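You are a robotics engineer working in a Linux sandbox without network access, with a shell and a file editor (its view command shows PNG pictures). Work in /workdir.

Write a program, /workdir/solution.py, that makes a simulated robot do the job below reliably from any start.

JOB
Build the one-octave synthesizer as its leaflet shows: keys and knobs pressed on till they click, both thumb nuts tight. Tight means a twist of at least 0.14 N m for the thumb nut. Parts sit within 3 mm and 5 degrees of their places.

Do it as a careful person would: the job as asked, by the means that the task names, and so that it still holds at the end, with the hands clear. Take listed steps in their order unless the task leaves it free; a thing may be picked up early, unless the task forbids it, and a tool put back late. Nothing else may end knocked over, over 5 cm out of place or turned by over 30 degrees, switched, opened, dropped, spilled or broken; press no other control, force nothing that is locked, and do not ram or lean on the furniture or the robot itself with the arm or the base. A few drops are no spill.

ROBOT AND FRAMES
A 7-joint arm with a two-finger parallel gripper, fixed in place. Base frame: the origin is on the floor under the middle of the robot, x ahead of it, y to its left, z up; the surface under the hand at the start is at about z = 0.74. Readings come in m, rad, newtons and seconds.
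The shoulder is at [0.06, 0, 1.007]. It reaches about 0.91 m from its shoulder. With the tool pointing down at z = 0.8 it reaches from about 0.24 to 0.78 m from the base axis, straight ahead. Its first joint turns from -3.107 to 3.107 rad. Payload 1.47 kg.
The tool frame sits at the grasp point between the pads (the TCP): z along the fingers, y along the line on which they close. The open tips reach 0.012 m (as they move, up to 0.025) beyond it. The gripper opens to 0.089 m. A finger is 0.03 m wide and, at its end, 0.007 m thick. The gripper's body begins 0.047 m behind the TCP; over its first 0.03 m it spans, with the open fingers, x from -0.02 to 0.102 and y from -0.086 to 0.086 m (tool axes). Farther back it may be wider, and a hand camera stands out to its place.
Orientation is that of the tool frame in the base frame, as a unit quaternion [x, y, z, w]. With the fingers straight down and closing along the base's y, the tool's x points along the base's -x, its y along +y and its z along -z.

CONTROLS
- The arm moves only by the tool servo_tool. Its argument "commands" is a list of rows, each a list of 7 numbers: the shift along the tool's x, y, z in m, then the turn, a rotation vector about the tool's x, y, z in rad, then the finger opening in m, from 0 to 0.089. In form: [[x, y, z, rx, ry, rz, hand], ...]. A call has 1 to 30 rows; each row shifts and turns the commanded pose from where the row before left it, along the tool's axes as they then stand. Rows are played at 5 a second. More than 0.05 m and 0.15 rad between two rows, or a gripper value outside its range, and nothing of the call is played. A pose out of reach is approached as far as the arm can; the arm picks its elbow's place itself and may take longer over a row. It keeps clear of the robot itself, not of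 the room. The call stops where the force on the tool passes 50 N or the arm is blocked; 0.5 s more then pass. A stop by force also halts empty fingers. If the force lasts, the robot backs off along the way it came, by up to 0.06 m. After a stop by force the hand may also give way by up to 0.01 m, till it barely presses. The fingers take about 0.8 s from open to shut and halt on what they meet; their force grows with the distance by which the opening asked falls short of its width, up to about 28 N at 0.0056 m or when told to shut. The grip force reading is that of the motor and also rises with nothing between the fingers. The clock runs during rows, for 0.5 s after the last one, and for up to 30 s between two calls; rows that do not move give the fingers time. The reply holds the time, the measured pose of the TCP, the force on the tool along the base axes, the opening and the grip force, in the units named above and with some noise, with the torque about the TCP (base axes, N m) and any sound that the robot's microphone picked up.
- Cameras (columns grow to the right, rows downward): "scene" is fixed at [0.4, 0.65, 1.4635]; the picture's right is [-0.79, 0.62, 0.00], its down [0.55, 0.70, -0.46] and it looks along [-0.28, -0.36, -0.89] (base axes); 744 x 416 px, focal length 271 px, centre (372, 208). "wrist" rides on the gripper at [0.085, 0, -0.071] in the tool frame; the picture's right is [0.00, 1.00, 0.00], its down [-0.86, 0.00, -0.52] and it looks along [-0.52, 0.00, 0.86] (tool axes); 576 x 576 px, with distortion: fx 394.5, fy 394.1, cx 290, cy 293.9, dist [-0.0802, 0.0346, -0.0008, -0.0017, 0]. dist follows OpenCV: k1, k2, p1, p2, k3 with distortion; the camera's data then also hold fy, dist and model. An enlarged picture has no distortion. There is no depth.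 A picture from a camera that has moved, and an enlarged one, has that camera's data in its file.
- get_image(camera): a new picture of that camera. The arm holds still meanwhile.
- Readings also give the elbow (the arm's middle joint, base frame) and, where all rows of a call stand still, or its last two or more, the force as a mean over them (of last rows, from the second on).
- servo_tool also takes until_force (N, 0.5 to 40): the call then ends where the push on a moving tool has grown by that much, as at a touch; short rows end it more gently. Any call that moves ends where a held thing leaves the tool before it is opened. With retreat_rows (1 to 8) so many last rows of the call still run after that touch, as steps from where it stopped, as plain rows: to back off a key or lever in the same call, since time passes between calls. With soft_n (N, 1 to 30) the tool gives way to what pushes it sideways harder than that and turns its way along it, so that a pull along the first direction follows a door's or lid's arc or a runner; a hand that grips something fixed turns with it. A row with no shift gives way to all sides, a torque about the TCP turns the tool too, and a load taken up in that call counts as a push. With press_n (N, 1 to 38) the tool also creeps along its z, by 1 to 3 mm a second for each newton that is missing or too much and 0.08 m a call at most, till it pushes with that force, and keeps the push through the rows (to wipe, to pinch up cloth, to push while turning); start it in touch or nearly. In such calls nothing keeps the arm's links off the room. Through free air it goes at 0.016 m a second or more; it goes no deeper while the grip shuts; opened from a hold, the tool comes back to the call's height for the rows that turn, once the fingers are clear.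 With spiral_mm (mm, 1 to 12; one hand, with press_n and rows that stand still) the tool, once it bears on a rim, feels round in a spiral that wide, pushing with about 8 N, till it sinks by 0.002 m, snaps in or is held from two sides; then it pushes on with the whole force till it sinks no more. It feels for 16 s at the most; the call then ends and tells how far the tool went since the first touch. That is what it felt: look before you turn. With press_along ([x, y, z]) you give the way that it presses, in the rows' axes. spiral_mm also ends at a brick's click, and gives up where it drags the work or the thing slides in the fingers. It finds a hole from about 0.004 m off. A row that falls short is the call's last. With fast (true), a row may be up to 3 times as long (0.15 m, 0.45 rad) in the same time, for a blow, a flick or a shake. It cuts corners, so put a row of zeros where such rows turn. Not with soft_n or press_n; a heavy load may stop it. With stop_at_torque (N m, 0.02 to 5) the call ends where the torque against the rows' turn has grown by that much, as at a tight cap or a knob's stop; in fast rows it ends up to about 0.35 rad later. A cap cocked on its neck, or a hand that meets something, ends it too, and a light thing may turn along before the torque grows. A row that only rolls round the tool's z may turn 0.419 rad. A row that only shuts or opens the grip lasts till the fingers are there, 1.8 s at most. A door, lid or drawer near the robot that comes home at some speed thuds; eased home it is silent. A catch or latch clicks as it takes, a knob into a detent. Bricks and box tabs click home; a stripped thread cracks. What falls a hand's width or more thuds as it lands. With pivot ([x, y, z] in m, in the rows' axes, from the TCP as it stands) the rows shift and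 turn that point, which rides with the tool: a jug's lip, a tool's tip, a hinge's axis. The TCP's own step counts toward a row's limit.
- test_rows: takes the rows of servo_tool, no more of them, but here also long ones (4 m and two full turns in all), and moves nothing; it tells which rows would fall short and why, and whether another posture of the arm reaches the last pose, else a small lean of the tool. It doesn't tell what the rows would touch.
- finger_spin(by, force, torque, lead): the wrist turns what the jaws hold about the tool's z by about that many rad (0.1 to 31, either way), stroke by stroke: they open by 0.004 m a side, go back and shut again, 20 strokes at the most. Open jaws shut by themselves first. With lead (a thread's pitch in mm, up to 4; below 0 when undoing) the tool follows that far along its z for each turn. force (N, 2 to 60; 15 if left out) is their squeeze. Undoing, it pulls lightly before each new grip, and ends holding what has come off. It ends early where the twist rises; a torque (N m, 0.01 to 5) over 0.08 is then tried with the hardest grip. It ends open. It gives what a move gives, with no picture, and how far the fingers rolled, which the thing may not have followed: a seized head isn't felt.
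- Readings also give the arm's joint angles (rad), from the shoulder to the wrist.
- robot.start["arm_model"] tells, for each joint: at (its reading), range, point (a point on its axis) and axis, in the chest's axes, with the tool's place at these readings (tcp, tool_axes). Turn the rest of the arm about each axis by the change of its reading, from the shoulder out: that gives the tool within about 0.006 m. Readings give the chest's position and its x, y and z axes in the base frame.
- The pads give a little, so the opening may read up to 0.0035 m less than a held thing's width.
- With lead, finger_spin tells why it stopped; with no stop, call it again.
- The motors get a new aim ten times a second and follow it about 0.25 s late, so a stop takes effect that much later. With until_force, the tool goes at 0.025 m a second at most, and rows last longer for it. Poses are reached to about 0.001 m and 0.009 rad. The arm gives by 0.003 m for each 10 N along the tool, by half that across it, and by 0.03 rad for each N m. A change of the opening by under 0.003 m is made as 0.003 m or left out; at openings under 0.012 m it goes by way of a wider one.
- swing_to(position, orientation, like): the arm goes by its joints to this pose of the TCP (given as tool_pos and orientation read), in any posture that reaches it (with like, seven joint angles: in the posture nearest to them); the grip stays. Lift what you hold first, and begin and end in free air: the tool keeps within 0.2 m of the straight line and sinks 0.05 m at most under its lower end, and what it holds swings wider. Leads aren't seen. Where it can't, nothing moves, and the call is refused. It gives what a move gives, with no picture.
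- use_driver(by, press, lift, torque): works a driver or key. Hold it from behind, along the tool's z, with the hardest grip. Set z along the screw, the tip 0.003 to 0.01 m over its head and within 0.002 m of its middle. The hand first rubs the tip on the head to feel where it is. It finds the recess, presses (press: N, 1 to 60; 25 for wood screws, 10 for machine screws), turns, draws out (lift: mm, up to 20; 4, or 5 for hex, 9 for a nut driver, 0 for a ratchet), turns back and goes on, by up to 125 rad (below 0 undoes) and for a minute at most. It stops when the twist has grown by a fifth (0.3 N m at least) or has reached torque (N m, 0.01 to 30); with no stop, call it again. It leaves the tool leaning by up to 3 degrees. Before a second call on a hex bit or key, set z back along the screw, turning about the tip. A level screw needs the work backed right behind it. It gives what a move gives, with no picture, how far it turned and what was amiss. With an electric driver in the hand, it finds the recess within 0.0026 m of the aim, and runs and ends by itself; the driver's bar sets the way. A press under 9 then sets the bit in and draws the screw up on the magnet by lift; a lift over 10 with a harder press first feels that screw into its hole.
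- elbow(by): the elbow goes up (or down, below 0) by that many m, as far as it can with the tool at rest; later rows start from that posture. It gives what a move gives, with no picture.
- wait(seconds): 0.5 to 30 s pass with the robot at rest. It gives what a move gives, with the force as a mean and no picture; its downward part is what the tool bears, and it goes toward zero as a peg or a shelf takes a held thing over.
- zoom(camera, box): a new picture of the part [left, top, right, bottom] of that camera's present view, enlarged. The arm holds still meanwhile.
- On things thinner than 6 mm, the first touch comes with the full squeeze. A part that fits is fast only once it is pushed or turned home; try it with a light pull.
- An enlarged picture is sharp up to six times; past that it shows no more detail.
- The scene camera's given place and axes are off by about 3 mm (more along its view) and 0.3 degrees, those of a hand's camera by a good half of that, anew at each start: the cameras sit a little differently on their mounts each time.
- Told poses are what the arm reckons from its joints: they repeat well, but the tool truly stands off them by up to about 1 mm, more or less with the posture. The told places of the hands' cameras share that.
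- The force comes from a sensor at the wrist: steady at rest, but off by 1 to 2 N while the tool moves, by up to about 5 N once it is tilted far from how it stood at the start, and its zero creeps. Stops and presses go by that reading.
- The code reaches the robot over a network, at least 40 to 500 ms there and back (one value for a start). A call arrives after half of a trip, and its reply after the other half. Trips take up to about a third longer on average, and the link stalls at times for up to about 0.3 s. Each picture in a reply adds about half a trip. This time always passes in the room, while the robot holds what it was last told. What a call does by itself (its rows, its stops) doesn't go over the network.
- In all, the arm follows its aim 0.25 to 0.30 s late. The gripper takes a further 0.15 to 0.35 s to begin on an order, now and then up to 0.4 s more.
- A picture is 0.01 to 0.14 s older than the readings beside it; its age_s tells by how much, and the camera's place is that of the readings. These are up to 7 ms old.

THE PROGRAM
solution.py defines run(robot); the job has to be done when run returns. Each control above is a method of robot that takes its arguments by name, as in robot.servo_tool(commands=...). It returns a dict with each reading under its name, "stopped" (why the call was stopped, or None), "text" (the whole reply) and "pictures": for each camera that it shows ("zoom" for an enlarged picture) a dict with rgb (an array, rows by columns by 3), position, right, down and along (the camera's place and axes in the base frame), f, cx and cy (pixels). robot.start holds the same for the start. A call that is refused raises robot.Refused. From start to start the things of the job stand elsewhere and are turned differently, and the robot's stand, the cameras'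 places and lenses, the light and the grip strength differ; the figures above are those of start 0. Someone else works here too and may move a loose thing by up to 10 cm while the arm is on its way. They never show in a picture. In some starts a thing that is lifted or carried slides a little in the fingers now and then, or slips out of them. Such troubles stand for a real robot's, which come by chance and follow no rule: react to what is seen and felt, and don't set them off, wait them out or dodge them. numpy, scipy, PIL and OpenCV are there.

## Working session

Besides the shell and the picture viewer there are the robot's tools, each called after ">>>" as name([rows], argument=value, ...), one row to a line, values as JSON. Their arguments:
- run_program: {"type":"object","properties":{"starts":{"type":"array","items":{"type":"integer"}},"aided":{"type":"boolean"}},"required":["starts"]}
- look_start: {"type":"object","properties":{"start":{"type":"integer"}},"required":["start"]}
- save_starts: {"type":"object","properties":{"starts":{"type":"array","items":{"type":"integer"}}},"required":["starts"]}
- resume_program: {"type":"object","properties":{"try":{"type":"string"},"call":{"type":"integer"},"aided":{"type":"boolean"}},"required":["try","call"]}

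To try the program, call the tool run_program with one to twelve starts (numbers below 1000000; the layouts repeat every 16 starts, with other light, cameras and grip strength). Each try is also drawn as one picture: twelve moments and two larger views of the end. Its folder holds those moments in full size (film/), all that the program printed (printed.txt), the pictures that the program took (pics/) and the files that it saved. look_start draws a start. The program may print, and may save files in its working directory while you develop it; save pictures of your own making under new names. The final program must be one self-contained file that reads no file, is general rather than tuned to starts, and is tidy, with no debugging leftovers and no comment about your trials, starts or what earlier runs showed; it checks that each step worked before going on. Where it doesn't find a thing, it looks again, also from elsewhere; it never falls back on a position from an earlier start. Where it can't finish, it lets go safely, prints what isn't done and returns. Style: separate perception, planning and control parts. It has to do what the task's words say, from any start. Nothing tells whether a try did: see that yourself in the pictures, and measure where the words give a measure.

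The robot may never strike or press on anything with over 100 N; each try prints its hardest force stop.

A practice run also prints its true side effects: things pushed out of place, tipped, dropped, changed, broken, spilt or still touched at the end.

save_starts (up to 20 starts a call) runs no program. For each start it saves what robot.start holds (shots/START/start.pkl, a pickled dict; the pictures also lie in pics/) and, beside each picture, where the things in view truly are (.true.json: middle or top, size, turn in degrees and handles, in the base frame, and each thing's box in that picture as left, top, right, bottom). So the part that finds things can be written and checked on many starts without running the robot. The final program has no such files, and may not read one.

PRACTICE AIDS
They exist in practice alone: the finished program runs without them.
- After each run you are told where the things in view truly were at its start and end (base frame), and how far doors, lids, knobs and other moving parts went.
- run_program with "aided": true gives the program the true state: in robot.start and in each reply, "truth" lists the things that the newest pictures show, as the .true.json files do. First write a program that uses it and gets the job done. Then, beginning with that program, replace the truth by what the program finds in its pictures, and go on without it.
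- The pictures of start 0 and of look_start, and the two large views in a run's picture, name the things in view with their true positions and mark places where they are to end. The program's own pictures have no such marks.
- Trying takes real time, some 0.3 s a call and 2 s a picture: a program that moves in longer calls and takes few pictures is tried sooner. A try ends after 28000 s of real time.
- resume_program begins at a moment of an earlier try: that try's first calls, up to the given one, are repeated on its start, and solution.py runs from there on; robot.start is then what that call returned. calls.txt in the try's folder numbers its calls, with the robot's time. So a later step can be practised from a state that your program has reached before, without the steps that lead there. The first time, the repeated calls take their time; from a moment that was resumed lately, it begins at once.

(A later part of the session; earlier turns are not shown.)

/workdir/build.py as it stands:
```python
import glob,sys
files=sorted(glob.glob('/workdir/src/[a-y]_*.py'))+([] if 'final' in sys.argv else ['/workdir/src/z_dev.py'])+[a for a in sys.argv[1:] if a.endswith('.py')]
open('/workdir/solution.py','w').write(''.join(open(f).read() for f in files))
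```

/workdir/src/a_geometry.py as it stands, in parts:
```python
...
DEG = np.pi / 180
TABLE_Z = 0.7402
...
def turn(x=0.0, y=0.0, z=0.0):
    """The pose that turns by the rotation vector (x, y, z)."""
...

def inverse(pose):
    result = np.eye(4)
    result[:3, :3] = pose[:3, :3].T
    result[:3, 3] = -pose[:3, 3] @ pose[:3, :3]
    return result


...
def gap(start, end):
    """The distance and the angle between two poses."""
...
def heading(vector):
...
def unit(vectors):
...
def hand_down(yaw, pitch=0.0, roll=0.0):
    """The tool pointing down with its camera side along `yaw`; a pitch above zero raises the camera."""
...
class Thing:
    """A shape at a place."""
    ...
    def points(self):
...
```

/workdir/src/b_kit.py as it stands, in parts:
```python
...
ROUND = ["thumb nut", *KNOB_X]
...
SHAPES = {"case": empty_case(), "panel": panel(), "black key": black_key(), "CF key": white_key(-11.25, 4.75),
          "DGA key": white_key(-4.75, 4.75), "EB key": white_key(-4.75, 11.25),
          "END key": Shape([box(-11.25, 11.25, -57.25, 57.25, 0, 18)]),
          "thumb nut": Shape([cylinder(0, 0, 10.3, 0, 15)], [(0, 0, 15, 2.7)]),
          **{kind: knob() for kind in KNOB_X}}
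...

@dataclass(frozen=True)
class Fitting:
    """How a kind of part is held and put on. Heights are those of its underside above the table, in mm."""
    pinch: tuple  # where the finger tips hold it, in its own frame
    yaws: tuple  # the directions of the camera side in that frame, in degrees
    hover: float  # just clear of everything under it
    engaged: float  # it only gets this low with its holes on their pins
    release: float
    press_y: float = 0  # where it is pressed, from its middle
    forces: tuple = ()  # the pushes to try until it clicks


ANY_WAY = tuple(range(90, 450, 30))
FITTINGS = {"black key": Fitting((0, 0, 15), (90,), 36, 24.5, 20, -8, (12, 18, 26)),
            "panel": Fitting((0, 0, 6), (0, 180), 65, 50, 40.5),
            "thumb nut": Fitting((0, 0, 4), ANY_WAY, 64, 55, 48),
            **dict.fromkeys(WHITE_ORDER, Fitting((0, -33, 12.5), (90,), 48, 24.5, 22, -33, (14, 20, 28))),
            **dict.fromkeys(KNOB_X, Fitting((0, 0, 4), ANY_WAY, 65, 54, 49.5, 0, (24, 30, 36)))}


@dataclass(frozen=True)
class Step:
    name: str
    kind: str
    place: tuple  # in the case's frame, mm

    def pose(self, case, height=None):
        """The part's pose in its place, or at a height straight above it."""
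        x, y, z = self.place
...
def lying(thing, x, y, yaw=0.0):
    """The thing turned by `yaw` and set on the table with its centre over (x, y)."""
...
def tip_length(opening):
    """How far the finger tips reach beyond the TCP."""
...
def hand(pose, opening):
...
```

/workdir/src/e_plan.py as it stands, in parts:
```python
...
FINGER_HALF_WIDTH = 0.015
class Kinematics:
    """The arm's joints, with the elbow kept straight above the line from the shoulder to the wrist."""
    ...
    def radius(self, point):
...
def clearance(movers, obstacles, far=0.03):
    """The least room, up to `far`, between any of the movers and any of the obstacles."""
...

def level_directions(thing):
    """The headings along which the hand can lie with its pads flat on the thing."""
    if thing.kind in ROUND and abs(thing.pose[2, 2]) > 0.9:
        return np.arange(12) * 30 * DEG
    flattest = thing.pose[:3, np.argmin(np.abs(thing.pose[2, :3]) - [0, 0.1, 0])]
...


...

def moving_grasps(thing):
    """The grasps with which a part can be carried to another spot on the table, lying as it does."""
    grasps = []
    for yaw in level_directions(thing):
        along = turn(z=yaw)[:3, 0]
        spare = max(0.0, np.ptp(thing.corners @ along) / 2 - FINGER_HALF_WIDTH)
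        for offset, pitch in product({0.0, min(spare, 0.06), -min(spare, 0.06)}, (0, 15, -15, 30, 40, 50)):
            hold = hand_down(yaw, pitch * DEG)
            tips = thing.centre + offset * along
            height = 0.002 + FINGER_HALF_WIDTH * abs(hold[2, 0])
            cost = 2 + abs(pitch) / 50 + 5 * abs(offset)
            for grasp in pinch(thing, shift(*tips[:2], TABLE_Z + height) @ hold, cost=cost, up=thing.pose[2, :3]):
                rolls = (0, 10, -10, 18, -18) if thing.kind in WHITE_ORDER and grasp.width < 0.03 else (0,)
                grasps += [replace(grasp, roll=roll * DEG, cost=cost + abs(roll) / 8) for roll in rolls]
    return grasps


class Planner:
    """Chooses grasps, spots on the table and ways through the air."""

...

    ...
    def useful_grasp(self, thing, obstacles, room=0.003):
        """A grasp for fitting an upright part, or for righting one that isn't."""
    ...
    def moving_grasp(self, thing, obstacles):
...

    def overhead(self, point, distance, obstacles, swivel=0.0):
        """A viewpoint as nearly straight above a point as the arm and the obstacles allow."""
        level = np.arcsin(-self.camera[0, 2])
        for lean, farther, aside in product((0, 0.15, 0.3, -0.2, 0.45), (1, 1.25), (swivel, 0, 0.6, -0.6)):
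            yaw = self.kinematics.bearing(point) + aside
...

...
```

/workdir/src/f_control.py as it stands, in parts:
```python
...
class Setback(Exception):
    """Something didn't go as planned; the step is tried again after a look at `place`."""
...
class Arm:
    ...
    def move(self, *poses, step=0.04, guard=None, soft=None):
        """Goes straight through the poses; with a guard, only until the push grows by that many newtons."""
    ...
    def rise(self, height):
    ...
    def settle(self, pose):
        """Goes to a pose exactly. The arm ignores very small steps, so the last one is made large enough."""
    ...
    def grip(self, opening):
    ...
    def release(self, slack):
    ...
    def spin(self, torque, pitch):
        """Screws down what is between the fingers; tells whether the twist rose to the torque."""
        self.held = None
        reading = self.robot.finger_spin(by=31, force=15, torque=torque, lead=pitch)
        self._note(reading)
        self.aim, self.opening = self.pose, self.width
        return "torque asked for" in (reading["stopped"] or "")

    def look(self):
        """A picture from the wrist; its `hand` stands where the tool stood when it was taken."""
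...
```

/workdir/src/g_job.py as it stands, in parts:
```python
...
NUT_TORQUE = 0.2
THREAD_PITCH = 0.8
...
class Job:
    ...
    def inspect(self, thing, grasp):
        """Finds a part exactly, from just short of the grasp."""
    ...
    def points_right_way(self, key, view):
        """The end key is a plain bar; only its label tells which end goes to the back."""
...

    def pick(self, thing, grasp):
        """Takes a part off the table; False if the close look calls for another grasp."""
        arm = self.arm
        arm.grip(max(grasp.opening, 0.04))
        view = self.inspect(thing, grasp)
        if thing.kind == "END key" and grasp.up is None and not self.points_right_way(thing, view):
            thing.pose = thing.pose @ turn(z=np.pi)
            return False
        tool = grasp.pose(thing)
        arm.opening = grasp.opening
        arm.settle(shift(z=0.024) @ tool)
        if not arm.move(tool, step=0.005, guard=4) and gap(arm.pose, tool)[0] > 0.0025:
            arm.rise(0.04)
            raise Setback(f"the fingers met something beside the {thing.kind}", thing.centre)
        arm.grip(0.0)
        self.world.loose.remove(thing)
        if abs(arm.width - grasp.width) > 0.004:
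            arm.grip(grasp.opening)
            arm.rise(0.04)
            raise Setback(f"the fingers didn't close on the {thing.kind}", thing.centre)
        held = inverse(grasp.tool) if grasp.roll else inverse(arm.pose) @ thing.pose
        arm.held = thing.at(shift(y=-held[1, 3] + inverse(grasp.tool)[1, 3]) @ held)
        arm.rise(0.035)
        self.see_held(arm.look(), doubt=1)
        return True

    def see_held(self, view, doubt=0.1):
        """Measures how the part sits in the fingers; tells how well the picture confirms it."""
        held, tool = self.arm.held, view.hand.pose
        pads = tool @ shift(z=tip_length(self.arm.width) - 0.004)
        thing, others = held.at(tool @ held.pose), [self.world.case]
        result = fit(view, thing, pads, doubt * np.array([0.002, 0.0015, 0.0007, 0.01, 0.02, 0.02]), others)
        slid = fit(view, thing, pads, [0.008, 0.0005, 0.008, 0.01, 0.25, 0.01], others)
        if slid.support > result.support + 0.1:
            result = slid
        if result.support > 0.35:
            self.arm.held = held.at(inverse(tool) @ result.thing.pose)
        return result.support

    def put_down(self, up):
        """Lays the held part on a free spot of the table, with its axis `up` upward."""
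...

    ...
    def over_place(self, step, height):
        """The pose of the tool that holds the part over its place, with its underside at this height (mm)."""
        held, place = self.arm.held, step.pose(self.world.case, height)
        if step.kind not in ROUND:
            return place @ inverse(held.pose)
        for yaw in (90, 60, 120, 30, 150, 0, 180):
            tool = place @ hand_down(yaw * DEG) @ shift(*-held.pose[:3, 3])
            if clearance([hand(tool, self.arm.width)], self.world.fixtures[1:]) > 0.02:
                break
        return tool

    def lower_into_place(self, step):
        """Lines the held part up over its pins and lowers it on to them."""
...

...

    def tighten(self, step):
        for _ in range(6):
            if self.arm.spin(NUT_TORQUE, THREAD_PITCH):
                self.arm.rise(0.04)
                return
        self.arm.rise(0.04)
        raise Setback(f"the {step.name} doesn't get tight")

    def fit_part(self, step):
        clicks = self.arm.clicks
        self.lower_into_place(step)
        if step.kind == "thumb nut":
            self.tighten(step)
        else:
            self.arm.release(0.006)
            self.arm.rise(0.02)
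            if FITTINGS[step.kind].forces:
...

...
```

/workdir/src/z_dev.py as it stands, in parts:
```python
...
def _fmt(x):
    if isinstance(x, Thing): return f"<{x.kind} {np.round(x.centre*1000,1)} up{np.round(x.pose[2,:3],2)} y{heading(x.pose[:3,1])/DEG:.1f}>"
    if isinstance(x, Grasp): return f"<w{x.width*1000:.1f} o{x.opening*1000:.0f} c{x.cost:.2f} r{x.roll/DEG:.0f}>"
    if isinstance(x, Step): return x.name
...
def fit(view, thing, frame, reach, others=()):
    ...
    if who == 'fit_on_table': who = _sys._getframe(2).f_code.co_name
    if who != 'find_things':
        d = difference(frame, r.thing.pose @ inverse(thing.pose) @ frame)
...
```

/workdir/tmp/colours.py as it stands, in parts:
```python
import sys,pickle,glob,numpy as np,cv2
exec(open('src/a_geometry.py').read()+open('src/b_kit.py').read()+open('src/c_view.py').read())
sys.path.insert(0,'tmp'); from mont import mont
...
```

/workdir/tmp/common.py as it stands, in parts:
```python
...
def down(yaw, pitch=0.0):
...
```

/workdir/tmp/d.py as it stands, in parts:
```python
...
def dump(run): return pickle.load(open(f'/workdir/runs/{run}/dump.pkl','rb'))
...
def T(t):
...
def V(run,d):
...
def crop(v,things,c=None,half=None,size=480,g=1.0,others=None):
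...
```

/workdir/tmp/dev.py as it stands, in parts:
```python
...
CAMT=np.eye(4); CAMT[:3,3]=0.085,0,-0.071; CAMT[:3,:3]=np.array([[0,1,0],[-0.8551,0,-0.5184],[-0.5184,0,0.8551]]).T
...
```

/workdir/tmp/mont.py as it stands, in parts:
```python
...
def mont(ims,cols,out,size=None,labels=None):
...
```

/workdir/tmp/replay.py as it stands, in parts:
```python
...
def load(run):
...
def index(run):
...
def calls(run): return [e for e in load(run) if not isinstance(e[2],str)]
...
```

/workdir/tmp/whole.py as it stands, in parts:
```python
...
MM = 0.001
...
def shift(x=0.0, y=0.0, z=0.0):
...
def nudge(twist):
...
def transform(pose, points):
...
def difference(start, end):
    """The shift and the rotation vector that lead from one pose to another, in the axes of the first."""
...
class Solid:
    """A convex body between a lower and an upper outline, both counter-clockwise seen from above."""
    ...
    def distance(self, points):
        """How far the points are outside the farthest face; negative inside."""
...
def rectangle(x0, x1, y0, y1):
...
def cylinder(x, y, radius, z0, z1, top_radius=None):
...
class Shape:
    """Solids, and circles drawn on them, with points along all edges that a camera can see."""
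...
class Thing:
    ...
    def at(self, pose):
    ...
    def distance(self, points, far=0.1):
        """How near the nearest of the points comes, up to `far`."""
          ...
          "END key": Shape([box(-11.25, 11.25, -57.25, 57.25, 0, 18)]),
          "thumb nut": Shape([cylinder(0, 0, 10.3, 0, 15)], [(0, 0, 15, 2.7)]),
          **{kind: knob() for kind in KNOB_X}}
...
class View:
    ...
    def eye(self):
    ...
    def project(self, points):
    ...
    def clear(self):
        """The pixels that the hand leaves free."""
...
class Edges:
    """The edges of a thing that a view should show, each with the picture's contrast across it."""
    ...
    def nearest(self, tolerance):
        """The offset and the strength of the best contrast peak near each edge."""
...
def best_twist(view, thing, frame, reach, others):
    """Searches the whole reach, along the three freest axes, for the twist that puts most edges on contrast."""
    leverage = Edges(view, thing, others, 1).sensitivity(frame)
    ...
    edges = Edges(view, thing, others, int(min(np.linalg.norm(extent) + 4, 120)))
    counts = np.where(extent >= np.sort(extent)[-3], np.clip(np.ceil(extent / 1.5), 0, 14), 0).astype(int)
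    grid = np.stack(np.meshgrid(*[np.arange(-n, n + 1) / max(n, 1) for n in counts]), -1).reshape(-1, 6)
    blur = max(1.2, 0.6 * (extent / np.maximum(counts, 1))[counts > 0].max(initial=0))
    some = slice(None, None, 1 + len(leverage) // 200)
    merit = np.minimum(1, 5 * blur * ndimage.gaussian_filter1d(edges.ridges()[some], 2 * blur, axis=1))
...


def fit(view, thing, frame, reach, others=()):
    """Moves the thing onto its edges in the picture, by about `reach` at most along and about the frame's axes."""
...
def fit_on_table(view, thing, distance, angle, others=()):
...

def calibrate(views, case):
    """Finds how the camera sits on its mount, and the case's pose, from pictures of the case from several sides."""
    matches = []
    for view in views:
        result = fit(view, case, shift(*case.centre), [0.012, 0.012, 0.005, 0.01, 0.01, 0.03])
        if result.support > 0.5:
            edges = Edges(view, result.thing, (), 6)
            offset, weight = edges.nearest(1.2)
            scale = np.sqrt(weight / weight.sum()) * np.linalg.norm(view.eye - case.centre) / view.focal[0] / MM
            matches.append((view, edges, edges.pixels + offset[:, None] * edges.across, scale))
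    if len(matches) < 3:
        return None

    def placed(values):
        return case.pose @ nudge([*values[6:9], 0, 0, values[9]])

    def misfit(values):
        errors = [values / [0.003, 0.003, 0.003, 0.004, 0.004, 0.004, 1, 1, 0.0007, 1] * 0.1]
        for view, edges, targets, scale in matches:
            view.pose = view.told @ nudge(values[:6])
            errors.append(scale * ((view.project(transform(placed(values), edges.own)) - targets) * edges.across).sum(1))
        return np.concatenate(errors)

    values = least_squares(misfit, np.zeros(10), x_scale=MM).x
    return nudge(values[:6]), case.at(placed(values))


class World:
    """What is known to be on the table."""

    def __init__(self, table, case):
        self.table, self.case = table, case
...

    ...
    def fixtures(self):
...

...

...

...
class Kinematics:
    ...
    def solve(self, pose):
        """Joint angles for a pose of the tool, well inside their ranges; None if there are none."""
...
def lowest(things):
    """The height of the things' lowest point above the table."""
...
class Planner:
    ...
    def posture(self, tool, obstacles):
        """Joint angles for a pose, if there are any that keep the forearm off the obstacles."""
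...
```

View /workdir/tmp/m.png

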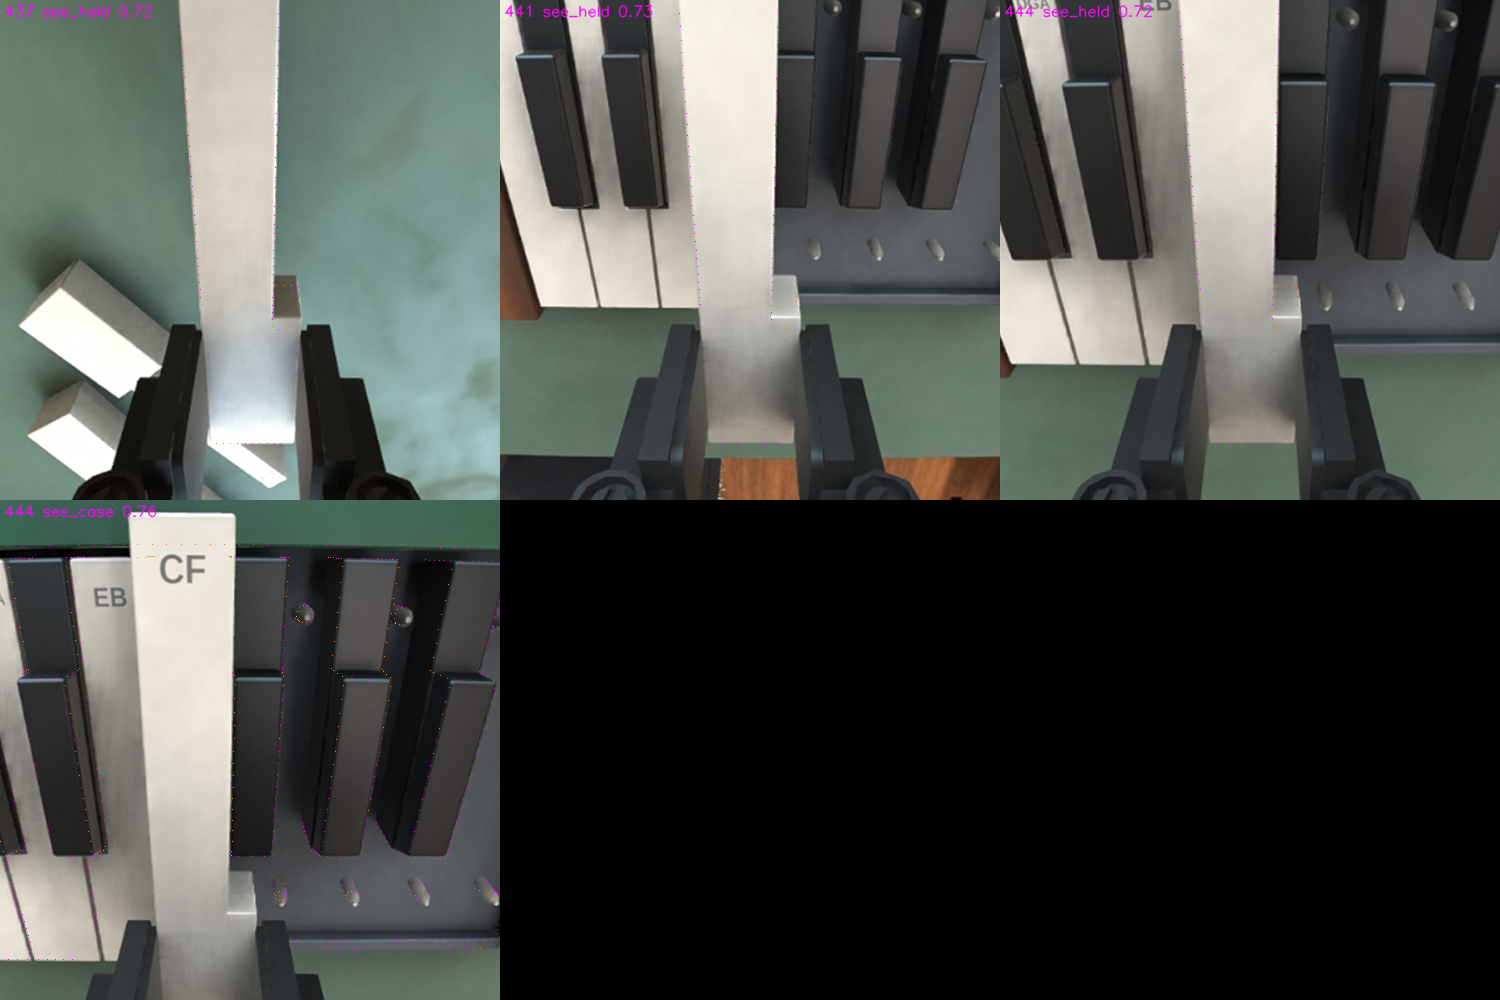

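```bash
cd /workdir
python3 - <<'E'
import re
def sub(f,a,b):
    s=open(f).read(); assert s.count(a)==1,(f,a,s.count(a)); open(f,'w').write(s.replace(a,b))
sub('src/b_kit.py','Shape([cylinder(0, 0, 10.3, 0, 15)], [(0, 0, 15, 2.7)])','Shape([cylinder(0, 0, 10.3, 3, 15), cylinder(0, 0, 6.3, 0, 3)], [(0, 0, 15, 2.7)])')
sub('src/c_view.py','"""Searches the whole reach, along the three freest axes, for the twist that puts most edges on contrast."""','"""Searches the whole reach for the twist that puts most edges on contrast."""')
sub('src/c_view.py','''    counts = np.where(extent >= np.sort(extent)[-3], np.clip(np.ceil(extent / 1.5), 0, 14), 0).astype(int)
''','''    step = 1.5
    while np.prod(2 * (counts := np.int32(extent / step + 0.5)) + 1.0) > 25000:
        step *= 1.1
''')
sub('src/c_view.py','''    blur = max(1.2, 0.6 * (extent / np.maximum(counts, 1))[counts > 0].max(initial=0))
''','''    blur = max(1.2, 0.6 * step)
''')
s=open('src/d_find.py').read()
i=s.index('def calibrate'); j=s.index('class World')
s=s[:i]+'''def calibrate(views, case):
    """Finds how the camera sits on its mount, and the case's pose, from pictures of the case from several sides."""
    def placed(values):
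        return case.at(case.pose @ nudge([*values[6:9], 0, 0, values[9]]))

    def misfit(values, matches):
        errors = [values / [0.003, 0.003, 0.003, 0.004, 0.004, 0.004, 1, 1, 0.0007, 1] * 0.1]
        for view, edges, targets, scale in matches:
            view.pose = view.told @ nudge(values[:6])
            pixels = view.project(transform(placed(values).pose, edges.own))
            errors.append(scale * ((pixels - targets) * edges.across).sum(1))
        return np.concatenate(errors)

    values = np.zeros(10)
    for doubt in (1.0, 0.5, 0.15):
        for view in views:
            view.pose = view.told @ nudge(values[:6])
        reach = doubt * np.array([0.012, 0.012, 0.008, 0, 0, 0.03])
        fits = [fit(view, placed(values), shift(*case.centre), reach) for view in views]
        matches = []
        for view, result in zip(views, fits):
            if result.support > max(0.5, 0.8 * max(other.support for other in fits)):
                edges = Edges(view, result.thing, (), 6)
                offset, weight = edges.nearest(1.2)
                scale = np.sqrt(weight / weight.sum()) * np.linalg.norm(view.eye - case.centre) / view.focal[0] / MM
                matches.append((view, edges, edges.pixels + offset[:, None] * edges.across, scale))
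        values = least_squares(misfit, values, x_scale=MM, args=(matches,)).x
    return (nudge(values[:6]), placed(values)) if len(matches) >= 3 else None


'''+s[j:]
open('src/d_find.py','w').write(s)
E
cat > tmp/t12.py <<'E'
from d import *
import whole
_f=whole.fit; S=[]
def f2(*a):
    r=_f(*a); S.append(round(r.support,2)); return r
whole.fit=f2
for run in sys.argv[1:]:
    try: ds=[d for d in dump(run) if d['who'] in('calibrate','<listcomp>') and d['thing'][0]=='case']
    except Exception as e: print(run,e); continue
    seen={}; 
    for d in ds: seen.setdefault(d['view']['n'],d)
    vs=[V(run,d['view']) for d in seen.values()]; case=T(ds[0]['thing']); S.clear(); t=time.time()
    r=calibrate(vs,case); n=len(vs)
    print(run,[round(d['support'],2) for d in ds][:n],S[:n],S[-n:],'%.1fs'%(time.time()-t)); 
    if r: print('    mount',difference(np.eye(4),r[0])*1000,'case',difference(case.pose,r[1].pose)*1000)
E
python3 tmp/t12.py 017_start0 017_start1 017_start2 017_start4 016_start0 012_start16
```

```text
017_start0 [0.89, 0.51, 0.83, 0.82, 0.83, 0.81] [0.88, 0.83, 0.83, 0.84, 0.83, 0.81] [0.89, 0.84, 0.83, 0.83, 0.81, 0.81] 3.8s
    mount [ 2.898  1.285 -3.5   -3.748 -0.446 -1.059] case [ 1.018 -3.614  0.533  0.     0.    -0.655]
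017_start1 [0.89, 0.52, 0.85, 0.86, 0.52, 0.54] [0.88, 0.8, 0.84, 0.85, 0.84, 0.84] [0.88, 0.82, 0.84, 0.86, 0.85, 0.85] 3.9s
    mount [ 2.345 -1.002  2.966 -0.3    1.765  1.67 ] case [ 4.227  1.122  0.998  0.     0.    -4.288]
017_start2 [0.85, 0.81, 0.82, 0.85, 0.8, 0.84] [0.85, 0.83, 0.81, 0.83, 0.82, 0.85] [0.85, 0.83, 0.81, 0.83, 0.8, 0.85] 4.0s
    mount [-1.757  0.108  1.518 -0.438  3.363 -0.067] case [ 0.313 -0.205  0.239  0.     0.    -1.274]
017_start4 [0.88, 0.83, 0.84, 0.85, 0.85, 0.81] [0.88, 0.82, 0.83, 0.84, 0.86, 0.81] [0.89, 0.83, 0.83, 0.83, 0.85, 0.82] 4.0s
    mount [ 0.184 -0.087  1.55  -1.608 -1.511  0.038] case [ 0.35   0.078  0.286  0.     0.    -0.965]
016_start0 [Errno 2] No such file or directory: '/workdir/runs/016_start0/dump.pkl'
012_start16 [Errno 2] No such file or directory: '/workdir/runs/012_start16/dump.pkl'
```

```bash
cd /workdir; python3 - <<'E'
import json,glob,numpy as np
for s in range(16):
    d=json.load(open(glob.glob(f'shots/{s}/pics/*scene.true.json')[0]))
    d=d if isinstance(d,list) else d.get('things',d)
    if s==0: print([o['name'] for o in d]); print([o for o in d if 'black' in o['name']][:2], [o for o in d if 'cf' in o['name']][:1])
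    out=[]
    for o in d:
        if 'centre' not in o: continue
        c=np.array(o['centre']); r=np.hypot(c[0]-.06,c[1]); b=np.degrees(np.arctan2(c[1],c[0]-.06))
        if r>0.72 or r<0.27: out.append(f"{o['name'][:9]} r{r:.2f} b{b:.0f} rel{(o['yaw']-b+90)%180-90:.0f} {[int(x*1000) for x in o['size']]}")
    print(s,len(d),out)
E
```

```text
['knob panel', 'black piano key', 'black piano key', 'black piano key', 'black piano key', 'black piano key', 'white cf piano key', 'white dga piano key', 'white eb piano key', 'white cf piano key', 'white dga piano key', 'white dga piano key', 'white eb piano key', 'white end piano key', 'thumb nut', 'thumb nut']
[{'name': 'black piano key', 'centre': [0.47, 0.176, 0.746], 'size': [0.012, 0.072, 0.028], 'yaw': 155.0, 'tilt': 90, 'foot_top_z': [0.74, 0.752], 'box': [246, 207, 258, 231]}, {'name': 'black piano key', 'centre': [0.521, 0.247, 0.746], 'size': [0.012, 0.072, 0.028], 'yaw': -167.0, 'tilt': 90, 'foot_top_z': [0.74, 0.752], 'box': [236, 236, 257, 260]}] [{'name': 'white cf piano key', 'centre': [0.062, 0.656, 0.749], 'size': [0.022, 0.115, 0.018], 'yaw': -86.0, 'tilt': 0, 'foot_top_z': [0.74, 0.758], 'box': [456, 243, 490, 278]}]
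0 16 ['black pia r0.72 b11 rel22 [12, 72, 28]', 'white dga r0.73 b81 rel-32 [22, 115, 18]']
1 16 []
2 16 ['black pia r0.78 b-0 rel-48 [12, 72, 28]', 'black pia r0.84 b15 rel21 [12, 72, 28]']
3 16 ['black pia r0.80 b20 rel37 [12, 72, 28]', 'white eb  r0.72 b77 rel58 [22, 115, 18]', 'white dga r0.75 b72 rel69 [22, 115, 18]']
4 16 ['black pia r0.73 b-47 rel17 [12, 72, 28]', 'white cf  r0.20 b2 rel2 [22, 115, 18]']
5 16 ['black pia r0.75 b20 rel-39 [12, 72, 28]']
6 16 ['white end r0.25 b12 rel-3 [22, 115, 18]']
7 16 ['black pia r0.83 b9 rel62 [12, 72, 28]', 'white dga r0.79 b67 rel81 [22, 115, 18]']
8 16 ['black pia r0.25 b-8 rel42 [12, 72, 28]', 'white dga r0.76 b58 rel29 [22, 115, 18]', 'white cf  r0.83 b57 rel29 [22, 115, 18]', 'white dga r0.83 b49 rel42 [22, 115, 18]', 'white eb  r0.78 b44 rel37 [22, 115, 18]']
9 16 ['black pia r0.79 b20 rel73 [12, 72, 28]']
10 16 ['black pia r0.73 b-1 rel-21 [12, 72, 28]', 'white dga r0.74 b62 rel-89 [22, 115, 18]']
11 16 ['black pia r0.77 b9 rel-84 [12, 72, 28]']
12 16 ['black pia r0.26 b-12 rel-32 [12, 72, 28]', 'white dga r0.27 b24 rel-4 [22, 115, 18]']
13 16 ['knob pane r0.73 b12 rel23 [235, 56, 12]']
14 16 []
15 16 ['black pia r0.74 b10 rel65 [12, 72, 28]', 'white dga r0.74 b83 rel59 [22, 115, 18]']
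```

```bash
cd /workdir; cat > tmp/ed.py <<'E'
def sub(f,a,b):
    f='/workdir/src/'+f; s=open(f).read(); assert s.count(a)==1,(f,a,s.count(a)); open(f,'w').write(s.replace(a,b))
def between(f,a,b,new):
    f='/workdir/src/'+f; s=open(f).read(); assert s.count(a)==1,(f,a,s.count(a)); i=s.index(a); j=s.index(b,i+1) if b else len(s); open(f,'w').write(s[:i]+new+s[j:])
E
python3 - <<'E'
import sys; sys.path.insert(0,'tmp')
from ed import *
sub('a_geometry.py','def inverse(pose):','''def swivel(point, angle):
    """The pose that turns about the upright line through a point."""
    return shift(*point) @ turn(z=angle) @ shift(*-point)


def inverse(pose):''')
between('e_plan.py','@dataclass\nclass Grasp','def level_directions','''@dataclass
class Grasp:
    tool: np.ndarray  # the tool's pose in the part's frame
    width: float  # of what lies between the pads
    middle: np.ndarray  # of what lies between the pads, in the part's frame
    cost: float
    up: np.ndarray = None  # the part's axis that is to point up when it is set down; None to fit it at once
    skew: float = 0.0  # the angle by which the closing fingers turn the part
    opening: float = 0.0

    def pose(self, thing):
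        return thing.pose @ self.tool

    def turned(self, thing, angle):
        return thing.at(swivel(transform(thing.pose, self.middle), angle) @ thing.pose)


def pinch(thing, tips, **details):
    """The grasp whose finger tips are at this pose, centred on what lies between the pads."""
    x, y, z = transform(inverse(tips), thing.points).T
    between = (np.abs(x) < FINGER_HALF_WIDTH) & (z < 0)
    if not between.any() or (width := np.ptp(y[between])) > 0.078:
        return []
    tool = tips @ shift(0, y[between].min() + width / 2, -tip_length(width))
    return [Grasp(inverse(thing.pose) @ tool, width, thing.shape.points[between].mean(0), **details)]


''')
between('e_plan.py','def moving_grasps','class Planner','''def moving_grasps(thing):
    """The grasps with which a part can be carried to another spot on the table, lying as it does."""
    grasps = []
    for yaw in level_directions(thing):
        along = turn(z=yaw)[:3, 0]
        spare = np.clip(np.ptp(thing.corners @ along) / 2 - FINGER_HALF_WIDTH, 0, 0.06)
        skews = (0, 15, -15, 30, -30, 42, -42) if spare > 0.01 and thing.kind != "panel" else (0,)
        for offset, pitch, skew in product({0.0, spare, -spare}, (0, 15, -15, 30, 40, 50, 58), skews):
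            hold = hand_down(yaw + skew * DEG, pitch * DEG)
            tips = thing.centre + offset * along + FINGER_HALF_WIDTH * hold[2, 0] * unit(hold[:3, 0] * (1, 1, 0))
            height = 0.002 + FINGER_HALF_WIDTH * abs(hold[2, 0])
            cost = 2 + abs(pitch) / 50 + 5 * abs(offset) + abs(skew) / 10
            grasps += pinch(thing, shift(*tips[:2], TABLE_Z + height) @ hold, cost=cost, up=thing.pose[2, :3],
                            skew=skew * DEG)
    return grasps


''')
between('g_job.py','    def pick(self','    def put_down','''    def pick(self, thing, grasp):
        """Takes a part off the table; False if the close look calls for another grasp."""
        arm = self.arm
        arm.grip(max(grasp.opening, 0.04))
        view = self.inspect(thing, grasp)
        if thing.kind == "END key" and grasp.up is None and not self.points_right_way(thing, view):
            thing.pose = thing.pose @ turn(z=np.pi)
            return False
        tool = grasp.pose(thing)
        arm.opening = grasp.opening
        arm.settle(shift(z=0.024) @ tool)
        if not arm.move(tool, step=0.005, guard=4) and gap(arm.pose, tool)[0] > 0.0025:
            arm.rise(0.04)
            raise Setback(f"the fingers met something beside the {thing.kind}", thing.centre)
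        arm.grip(0.0)
        self.world.loose.remove(thing)
        view = arm.look()
        play = abs(grasp.skew)
        result = max((fit_on_table(view, grasp.turned(thing, angle), 0.002 + 0.012 * play, 0.02 + play / 4)
                      for angle in {0, grasp.skew / 2, grasp.skew}), key=lambda result: result.support)
        if result.support < 0.35 or not max(0.006, grasp.width - 0.004 - 0.06 * play) < arm.width < grasp.width + 0.004:
            arm.grip(grasp.opening)
            arm.rise(0.04)
            raise Setback(f"the fingers didn't close on the {thing.kind}", thing.centre)
        arm.held = thing.at(inverse(view.hand.pose) @ result.thing.pose)
        arm.rise(0.035)
        return True

    def see_held(self, view):
        """Checks how the part sits in the fingers; it may have slid down or swung between the pads."""
        held, tool = self.arm.held, view.hand.pose
        pads = tool @ shift(z=tip_length(self.arm.width) - 0.004)
        thing, others = held.at(tool @ held.pose), [self.world.case]
        still = fit(view, thing, pads, np.zeros(6), others)
        slid = fit(view, thing, pads, [0.002, 0.0005, 0.008, 0.005, 0.25, 0.005], others)
        if slid.support > max(0.35, still.support + 0.1):
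            self.arm.held = held.at(inverse(tool) @ slid.thing.pose)

''')
between('g_job.py','        held, place = self.arm.held, step.pose','    def lower_into_place','''        held, place = self.arm.held, step.pose(self.world.case, height)
        if step.kind not in ROUND:
            return place @ inverse(held.pose)
        for yaw in (90, 60, 120, 30, 150, 0, 180):
            tool = place @ turn(z=yaw * DEG - heading(held.pose[0, :3])) @ inverse(held.pose)
            if clearance([hand(tool, self.arm.width)], self.world.fixtures[1:]) > 0.02:
                break
        return tool

''')
between('g_job.py','    def tighten','    def fit_part','''    def tighten(self, step):
        """Takes a new, upright hold of the nut on its stud and screws it down."""
        arm = self.arm
        tips = transform(arm.pose @ arm.held.pose, np.array(FITTINGS[step.kind].pinch) * MM)
        upright = shift(*tips) @ hand_down(heading(arm.aim[:3, 0])) @ shift(z=-tip_length(arm.width))
        arm.release(0.01)
        arm.settle(upright)
        for _ in range(5):
            if ending := arm.spin(NUT_TORQUE, THREAD_PITCH):
                break
        arm.grip(0.036)
        arm.rise(0.04)
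        if "torque asked for" not in ending:
            raise Setback(f"the {step.name} doesn't get tight", tips)

''')
sub('f_control.py','''"""Screws down what is between the fingers; tells whether the twist rose to the torque."""
        self.held = None
''','''"""Screws down what is between the fingers, some turns; tells why it stopped short, if it did."""
''')
sub('f_control.py','''        return "torque asked for" in (reading["stopped"] or "")''','''        return reading["stopped"] or ""''')
sub('b_kit.py','"thumb nut": Fitting((0, 0, 4), ANY_WAY, 64, 55, 48)','"thumb nut": Fitting((0, 0, 4), ANY_WAY, 64, 55, 50.5)')
s=open('src/e_plan.py').read().replace('obstacles, swivel=0.0','obstacles, veer=0.0').replace('(swivel, 0, 0.6','(veer, 0, 0.6'); open('src/e_plan.py','w').write(s)
s=open('src/g_job.py').read().replace('swivel','veer'); open('src/g_job.py','w').write(s)
sub('z_dev.py','r{x.roll/DEG:.0f}','k{x.skew/DEG:.0f}')
sub('z_dev.py',"    if who != 'find_things':","    if who in ('<genexpr>','<listcomp>'): who = 'calibrate' if thing.kind == 'case' else 'gripped'\n    if who != 'find_things':")
E
cat > tmp/t13.py <<'E'
from dev import *
N={'knob panel':'panel','black piano key':'black key','white cf piano key':'CF key','white dga piano key':'DGA key','white eb piano key':'EB key','white end piano key':'END key','thumb nut':'thumb nut'}
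def layout(s,side=1):
    d=json.load(open(glob.glob(f'/workdir/shots/{s}/pics/*scene.true.json')[0])); d=d if isinstance(d,list) else d.get('things',d); out=[]
    for o in d:
        k=N[o['name']]; m=Thing(k,SHAPES[k],np.eye(4))
        if k=='black key' and o['tilt']>45: m=m.at(turn(y=side*90*DEG))
        out.append(lying(m,*o['centre'][:2],(o['yaw']-(0 if k=='panel' else 90))*DEG))
    return out
if __name__=='__main__':
  for s in range(16):
    st=pickle.load(open(f'/workdir/shots/{s}/start.pkl','rb')); K=Kinematics(st); P=Planner(K,CAMT); out=[]; t0=time.time()
    th=layout(s)
    for t in th:
        obs=[o for o in th if o is not t]
        if P.useful_grasp(t,obs): continue
        g=P.moving_grasp(t,obs); tool=g and g.pose(t)
        out.append(f"{t.kind[:5]} r{K.radius(t.centre):.2f} "+(f"p{np.degrees(np.arctan2(tool[2,0],-tool[2,2])):.0f} k{g.skew/DEG:.0f} w{g.width*1000:.0f}" if g else 'NONE'))
    print(s,'%.0fs'%(time.time()-t0),out)
E
python3 tmp/t13.py
```

```text
0 1s ['black r0.72 p-0 k0 w28', 'black r0.34 p0 k0 w72', 'CF ke r0.66 p0 k0 w16', 'DGA k r0.54 p0 k0 w10', 'END k r0.48 p0 k0 w23']
1 0s ['EB ke r0.30 p0 k0 w16']
2 0s ['black r0.84 p30 k0 w28']
3 1s ['CF ke r0.65 p0 k0 w23', 'DGA k r0.57 p0 k0 w10', 'EB ke r0.72 p15 k0 w22', 'DGA k r0.75 p15 k0 w10', 'DGA k r0.63 p0 k0 w10']
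4 0s ['panel r0.60 p0 k0 w56', 'black r0.48 p0 k0 w28', 'black r0.55 p0 k0 w28', 'black r0.73 p0 k0 w28', 'CF ke r0.20 p0 k0 w23']
5 0s ['black r0.68 p-0 k0 w28', 'CF ke r0.52 p0 k0 w16', 'END k r0.44 p0 k0 w23']
6 0s ['EB ke r0.38 p0 k0 w16', 'DGA k r0.69 p0 k0 w10', 'END k r0.25 p0 k0 w23']
7 1s ['black r0.70 p-0 k0 w28', 'black r0.55 p0 k0 w28', 'black r0.83 p40 k0 w72', 'DGA k r0.79 p30 k-30 w37', 'DGA k r0.71 p0 k0 w10', 'END k r0.52 p0 k0 w23']
8 1s ['black r0.25 p-0 k0 w28', 'black r0.38 p0 k0 w72', 'DGA k r0.76 p15 k0 w10', 'CF ke r0.83 p40 k0 w16', 'DGA k r0.56 p0 k0 w10', 'DGA k r0.83 p50 k0 w23', 'EB ke r0.78 p15 k0 w16', 'thumb r0.61 p0 k0 w20']
9 1s ['black r0.79 p30 k0 w71', 'DGA k r0.29 p0 k0 w10', 'DGA k r0.64 p0 k0 w10', 'EB ke r0.58 p0 k0 w16']
10 1s ['black r0.73 p0 k0 w28', 'black r0.69 p-0 k0 w28', 'DGA k r0.74 p15 k-15 w24', 'END k r0.63 p0 k0 w23']
11 0s ['black r0.58 p-0 k0 w28', 'black r0.77 p15 k0 w72']
12 0s ['DGA k r0.27 p0 k0 w10']
13 1s ['panel r0.73 p15 k0 w56', 'black r0.56 p0 k0 w28', 'black r0.38 p0 k0 w72', 'black r0.68 p-0 k0 w28', 'black r0.61 p-0 k0 w28', 'DGA k r0.54 p0 k0 w10', 'CF ke r0.58 p0 k0 w23', 'EB ke r0.71 p0 k0 w16']
14 0s ['CF ke r0.47 p0 k0 w16']
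15 1s ['black r0.61 p0 k0 w28', 'black r0.49 p0 k0 w28', 'black r0.42 p0 k0 w28', 'CF ke r0.61 p0 k0 w16', 'DGA k r0.74 p15 k0 w10', 'EB ke r0.70 p0 k0 w16']
```

```bash
cd /workdir; grep -v "^    fit\|^      #" runs/017_start2/out.txt | cut -c1-150 | tail -32 | head -20; cat > tmp/t14.py <<'E'
from d import *
run='017_start2'
st=[d for d in dump(run) if d['who']=='stock']; d=st[-1]
loose=[T(t) for t in d['loose']]; fx=[T(t) for t in d['fixtures']]
K=Kinematics(R.calls(run)[0][2]); P=Planner(K,CAMT)
for t in loose:
    if t.kind=='black key':
        obs=fx+[o for o in loose if o is not t]
        print(t.centre,P.moving_grasp(t,obs),P.moving_grasp(t,obs[2:]),fx[1].distance(t.points),fx[0].distance(t.points))
print(fx[1].pose,fx[0].pose)
E
python3 tmp/t14.py
```

```text
  survey #389  
  take_stock #416 
    stock 16 of 16
  survey #416  
  take_stock #443 
    stock 16 of 16
  survey #443  
  take_stock #470 
    stock 16 of 16
  survey #470  
  take_stock #497 
    stock 16 of 16
  survey #497  
  take_stock #524 
    stock 16 of 16
  survey #524  
  take_stock #551 
    stock 16 of 16
  survey #551  
  take_stock #578 
[0.87  0.219 0.746] None Grasp(tool=array([[ 0.643,  0.   , -0.766,  0.019],
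       [-0.   ,  1.   ,  0.   , -0.   ],
       [ 0.766, -0.   ,  0.643,  0.012],
       [ 0.   ,  0.   ,  0.   ,  1.   ]]), width=np.float64(0.07150000000000009), middle=array([0.006, 0.009, 0.016]), cost=2.8, up=array([ 1., -0.,  0.]), skew=0.0, opening=np.float64(0.08750000000000009)) 0.005631913884268036 0.1
[[ 0.708  0.706  0.     0.685]
 [-0.706  0.708  0.     0.41 ]
 [ 0.     0.     1.     0.74 ]
 [ 0.     0.     0.     1.   ]] [[ 0.707  0.708  0.     0.481]
 [-0.708  0.707  0.     0.354]
 [ 0.     0.     1.     0.74 ]
 [ 0.     0.     0.     1.   ]]
```

View /workdir/runs/017_start2/film.png

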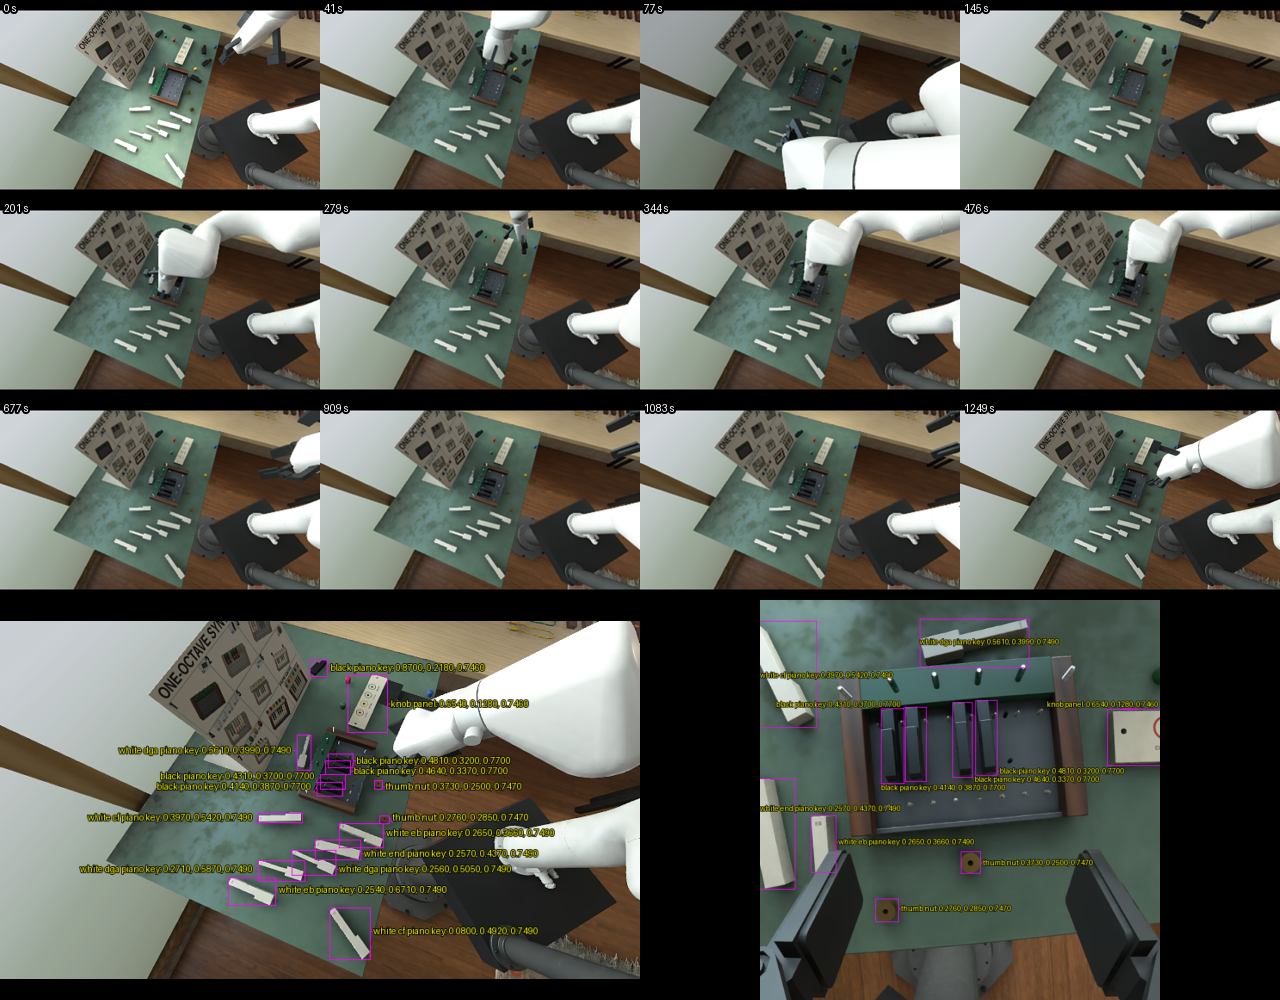

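```bash
cd /workdir; cat >> tmp/t14.py <<'E'
t=[t for t in loose if t.kind=='black key'][0]; obs=fx+[o for o in loose if o is not t]
print(t.pose)
for g in moving_grasps(t):
    tool=g.pose(t); ik=[K.solve(shift(z=z)@tool) is not None for z in (0,0.06)]
    if ik[0]:
        h=hand(tool,min(g.width+0.009,0.089))
        print('yaw%.0f p%.0f k%.0f w%.0f'%(heading(tool[:3,0])/DEG,np.degrees(np.arctan2(tool[2,0],-tool[2,2])),g.skew/DEG,g.width*1000),np.round(g.middle*1000),ik,'low%.1f'%(lowest([h])*1000),'leaf%.1f'%(clearance([h],obs[1:2])*1000),'oth%.1f'%(clearance([h],obs[2:])*1000),P.posture(tool,obs) is not None)
E
python3 tmp/t14.py | tail -n +13 | head -70; python3 - <<'E'
import json,glob
d=json.load(open(glob.glob('/workdir/shots/1/pics/*scene.true.json')[0])); d=d if isinstance(d,list) else d.get('things',d)
for o in d: print(o['name'],o['centre'],o['yaw'])
E
```

```text
 [-0.    -0.861  0.508  0.212]
 [ 1.    -0.     0.     0.746]
 [ 0.     0.     0.     1.   ]]
yaw-17 p50 k42 w53 [ 6.  1. 13.] [True, True] low3.2 leaf-23.9 oth28.0 True
yaw-17 p58 k42 w55 [ 6.  1. 14.] [True, True] low3.1 leaf-27.4 oth22.2 True
yaw-17 p50 k42 w47 [ 5. 22. 14.] [True, True] low2.7 leaf-18.4 oth30.0 True
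yaw-17 p58 k42 w47 [ 5. 21. 15.] [True, True] low2.6 leaf-20.9 oth27.3 True
yaw-17 p40 k42 w45 [  5. -19.  13.] [True, True] low2.8 leaf-19.8 oth30.0 True
yaw-17 p50 k42 w45 [  5. -20.  14.] [True, True] low2.7 leaf-22.2 oth26.8 True
yaw-29 p58 k30 w40 [  5. -21.  14.] [True, True] low2.6 leaf-38.1 oth30.0 True
yaw-17 p58 k42 w45 [  5. -20.  13.] [True, True] low2.6 leaf-25.0 oth21.1 True
yaw31 p40 k0 w72 [ 6.  9. 16.] [True, True] low4.3 leaf-8.2 oth30.0 True
yaw31 p50 k0 w72 [ 6. 10. 16.] [True, True] low3.9 leaf-7.8 oth19.8 True
yaw31 p58 k0 w72 [ 5. 10. 15.] [True, True] low3.6 leaf-7.8 oth11.3 True
knob panel [0.735, -0.035, 0.746] 115.0
black piano key [0.636, -0.094, 0.746] 57.0
black piano key [0.563, -0.035, 0.746] -45.0
black piano key [0.604, 0.315, 0.746] 77.0
black piano key [0.372, 0.141, 0.746] -29.0
black piano key [0.508, 0.038, 0.746] 117.0
white cf piano key [0.48, 0.557, 0.749] -40.0
white dga piano key [0.202, 0.401, 0.749] -44.0
white eb piano key [0.257, 0.226, 0.749] -131.0
white cf piano key [0.118, 0.423, 0.749] 95.0
white dga piano key [0.323, 0.544, 0.749] -25.0
white dga piano key [0.308, 0.341, 0.749] -42.0
white eb piano key [0.19, 0.593, 0.749] -40.0
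white end piano key [0.261, 0.391, 0.749] -52.0
thumb nut [0.668, 0.261, 0.747] -157.0
thumb nut [0.545, 0.379, 0.747] 178.0
```

```bash
cd /workdir; sed -i "s/(o\['yaw'\]-(0 if k=='panel' else 90))\*DEG/o['yaw']*DEG/" tmp/t13.py; cat > tmp/t15.py <<'E'
from d import *
SHEET=Shape([Solid(rectangle(-210,210,0,1),rectangle(-210,210,148.5,149.5),0,257.2)],spacing=6)
ims=[]
for run in sys.argv[1:]:
    D=dump(run); st=[d for d in D if d['who']=='stock'][0]; leaf=Thing('leaflet',SHEET,st['fixtures'][1][2]); case=T(st['fixtures'][0])
    cal={d['view']['n']:d['view'] for d in D if d['who']=='calibrate'}
    mount=st['views'][0]['mount']
    vs=[V(run,dict(v,mount=mount)) for v in list(cal.values())+st['views']]
    print(run,'leaflet in case frame',difference(case.pose,leaf.pose)*1000)
    for v in vs:
        n=len(Edges(v,leaf,[case],1).pixels)
        if n<30: continue
        r=fit(v,leaf,leaf.pose,[0.015,0.015,0,0,0,0.05],[case])
        print(v.n,n,'%.2f'%r.support,difference(leaf.pose,r.thing.pose)[[0,1,5]]*1000)
        if run==sys.argv[1]: ims.append(crop(v,[r.thing],size=480))
mont(ims[:6],3,'tmp/m.png',None,['']*6)
E
python3 tmp/t15.py 017_start2 017_start0 017_start1 017_start4
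```

```text
017_start2 leaflet in case frame [104.733 183.448  -0.186   0.      0.      0.981]
22 64 1.00 [-3.819 -1.323  7.3  ]
53 87 0.99 [-0.997 -2.766  6.598]
56 90 0.98 [ 4.672 -3.18   6.939]
59 92 0.99 [-7.595 -2.386  6.719]
62 54 0.98 [-10.304  -1.464   6.543]
017_start0 leaflet in case frame [-14.087 184.39   -0.031   0.      0.    -52.621]
22 56 1.00 [ 3.54  -1.825 -9.134]
53 71 1.00 [ 1.147 -1.783 -8.738]
56 106 0.92 [ -0.712  -3.621 -10.333]
59 97 0.99 [ -5.569  -4.262 -10.27 ]
62 103 0.97 [-8.151 -4.801 -7.558]
017_start1 leaflet in case frame [ 74.409 184.549  -2.443   0.      0.     55.238]
22 45 1.00 [ -0.969   1.563 -16.595]
57 108 0.97 [ 15.439   0.22  -23.178]
60 97 0.94 [11.213  1.446 -8.448]
63 106 0.94 [  4.232   4.137 -12.464]
66 74 1.00 [ -3.79   -0.091 -17.139]
69 37 0.97 [  1.96    1.794 -10.254]
017_start4 leaflet in case frame [  10.546  184.563   -0.195    0.       0.    -207.87 ]
22 42 1.00 [-1.62  -0.119 -0.046]
37 32 1.00 [ 0.001  1.131 -1.083]
56 52 0.90 [ 9.925 -2.003  0.783]
59 123 0.98 [ 5.173 -3.344 -1.113]
62 114 0.91 [ 4.669 -3.625 -0.326]
65 107 1.00 [-10.475  -3.098  -0.104]
68 119 1.00 [-12.831  -1.725  -0.835]
71 35 0.97 [-7.011 -0.054 -0.103]
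```

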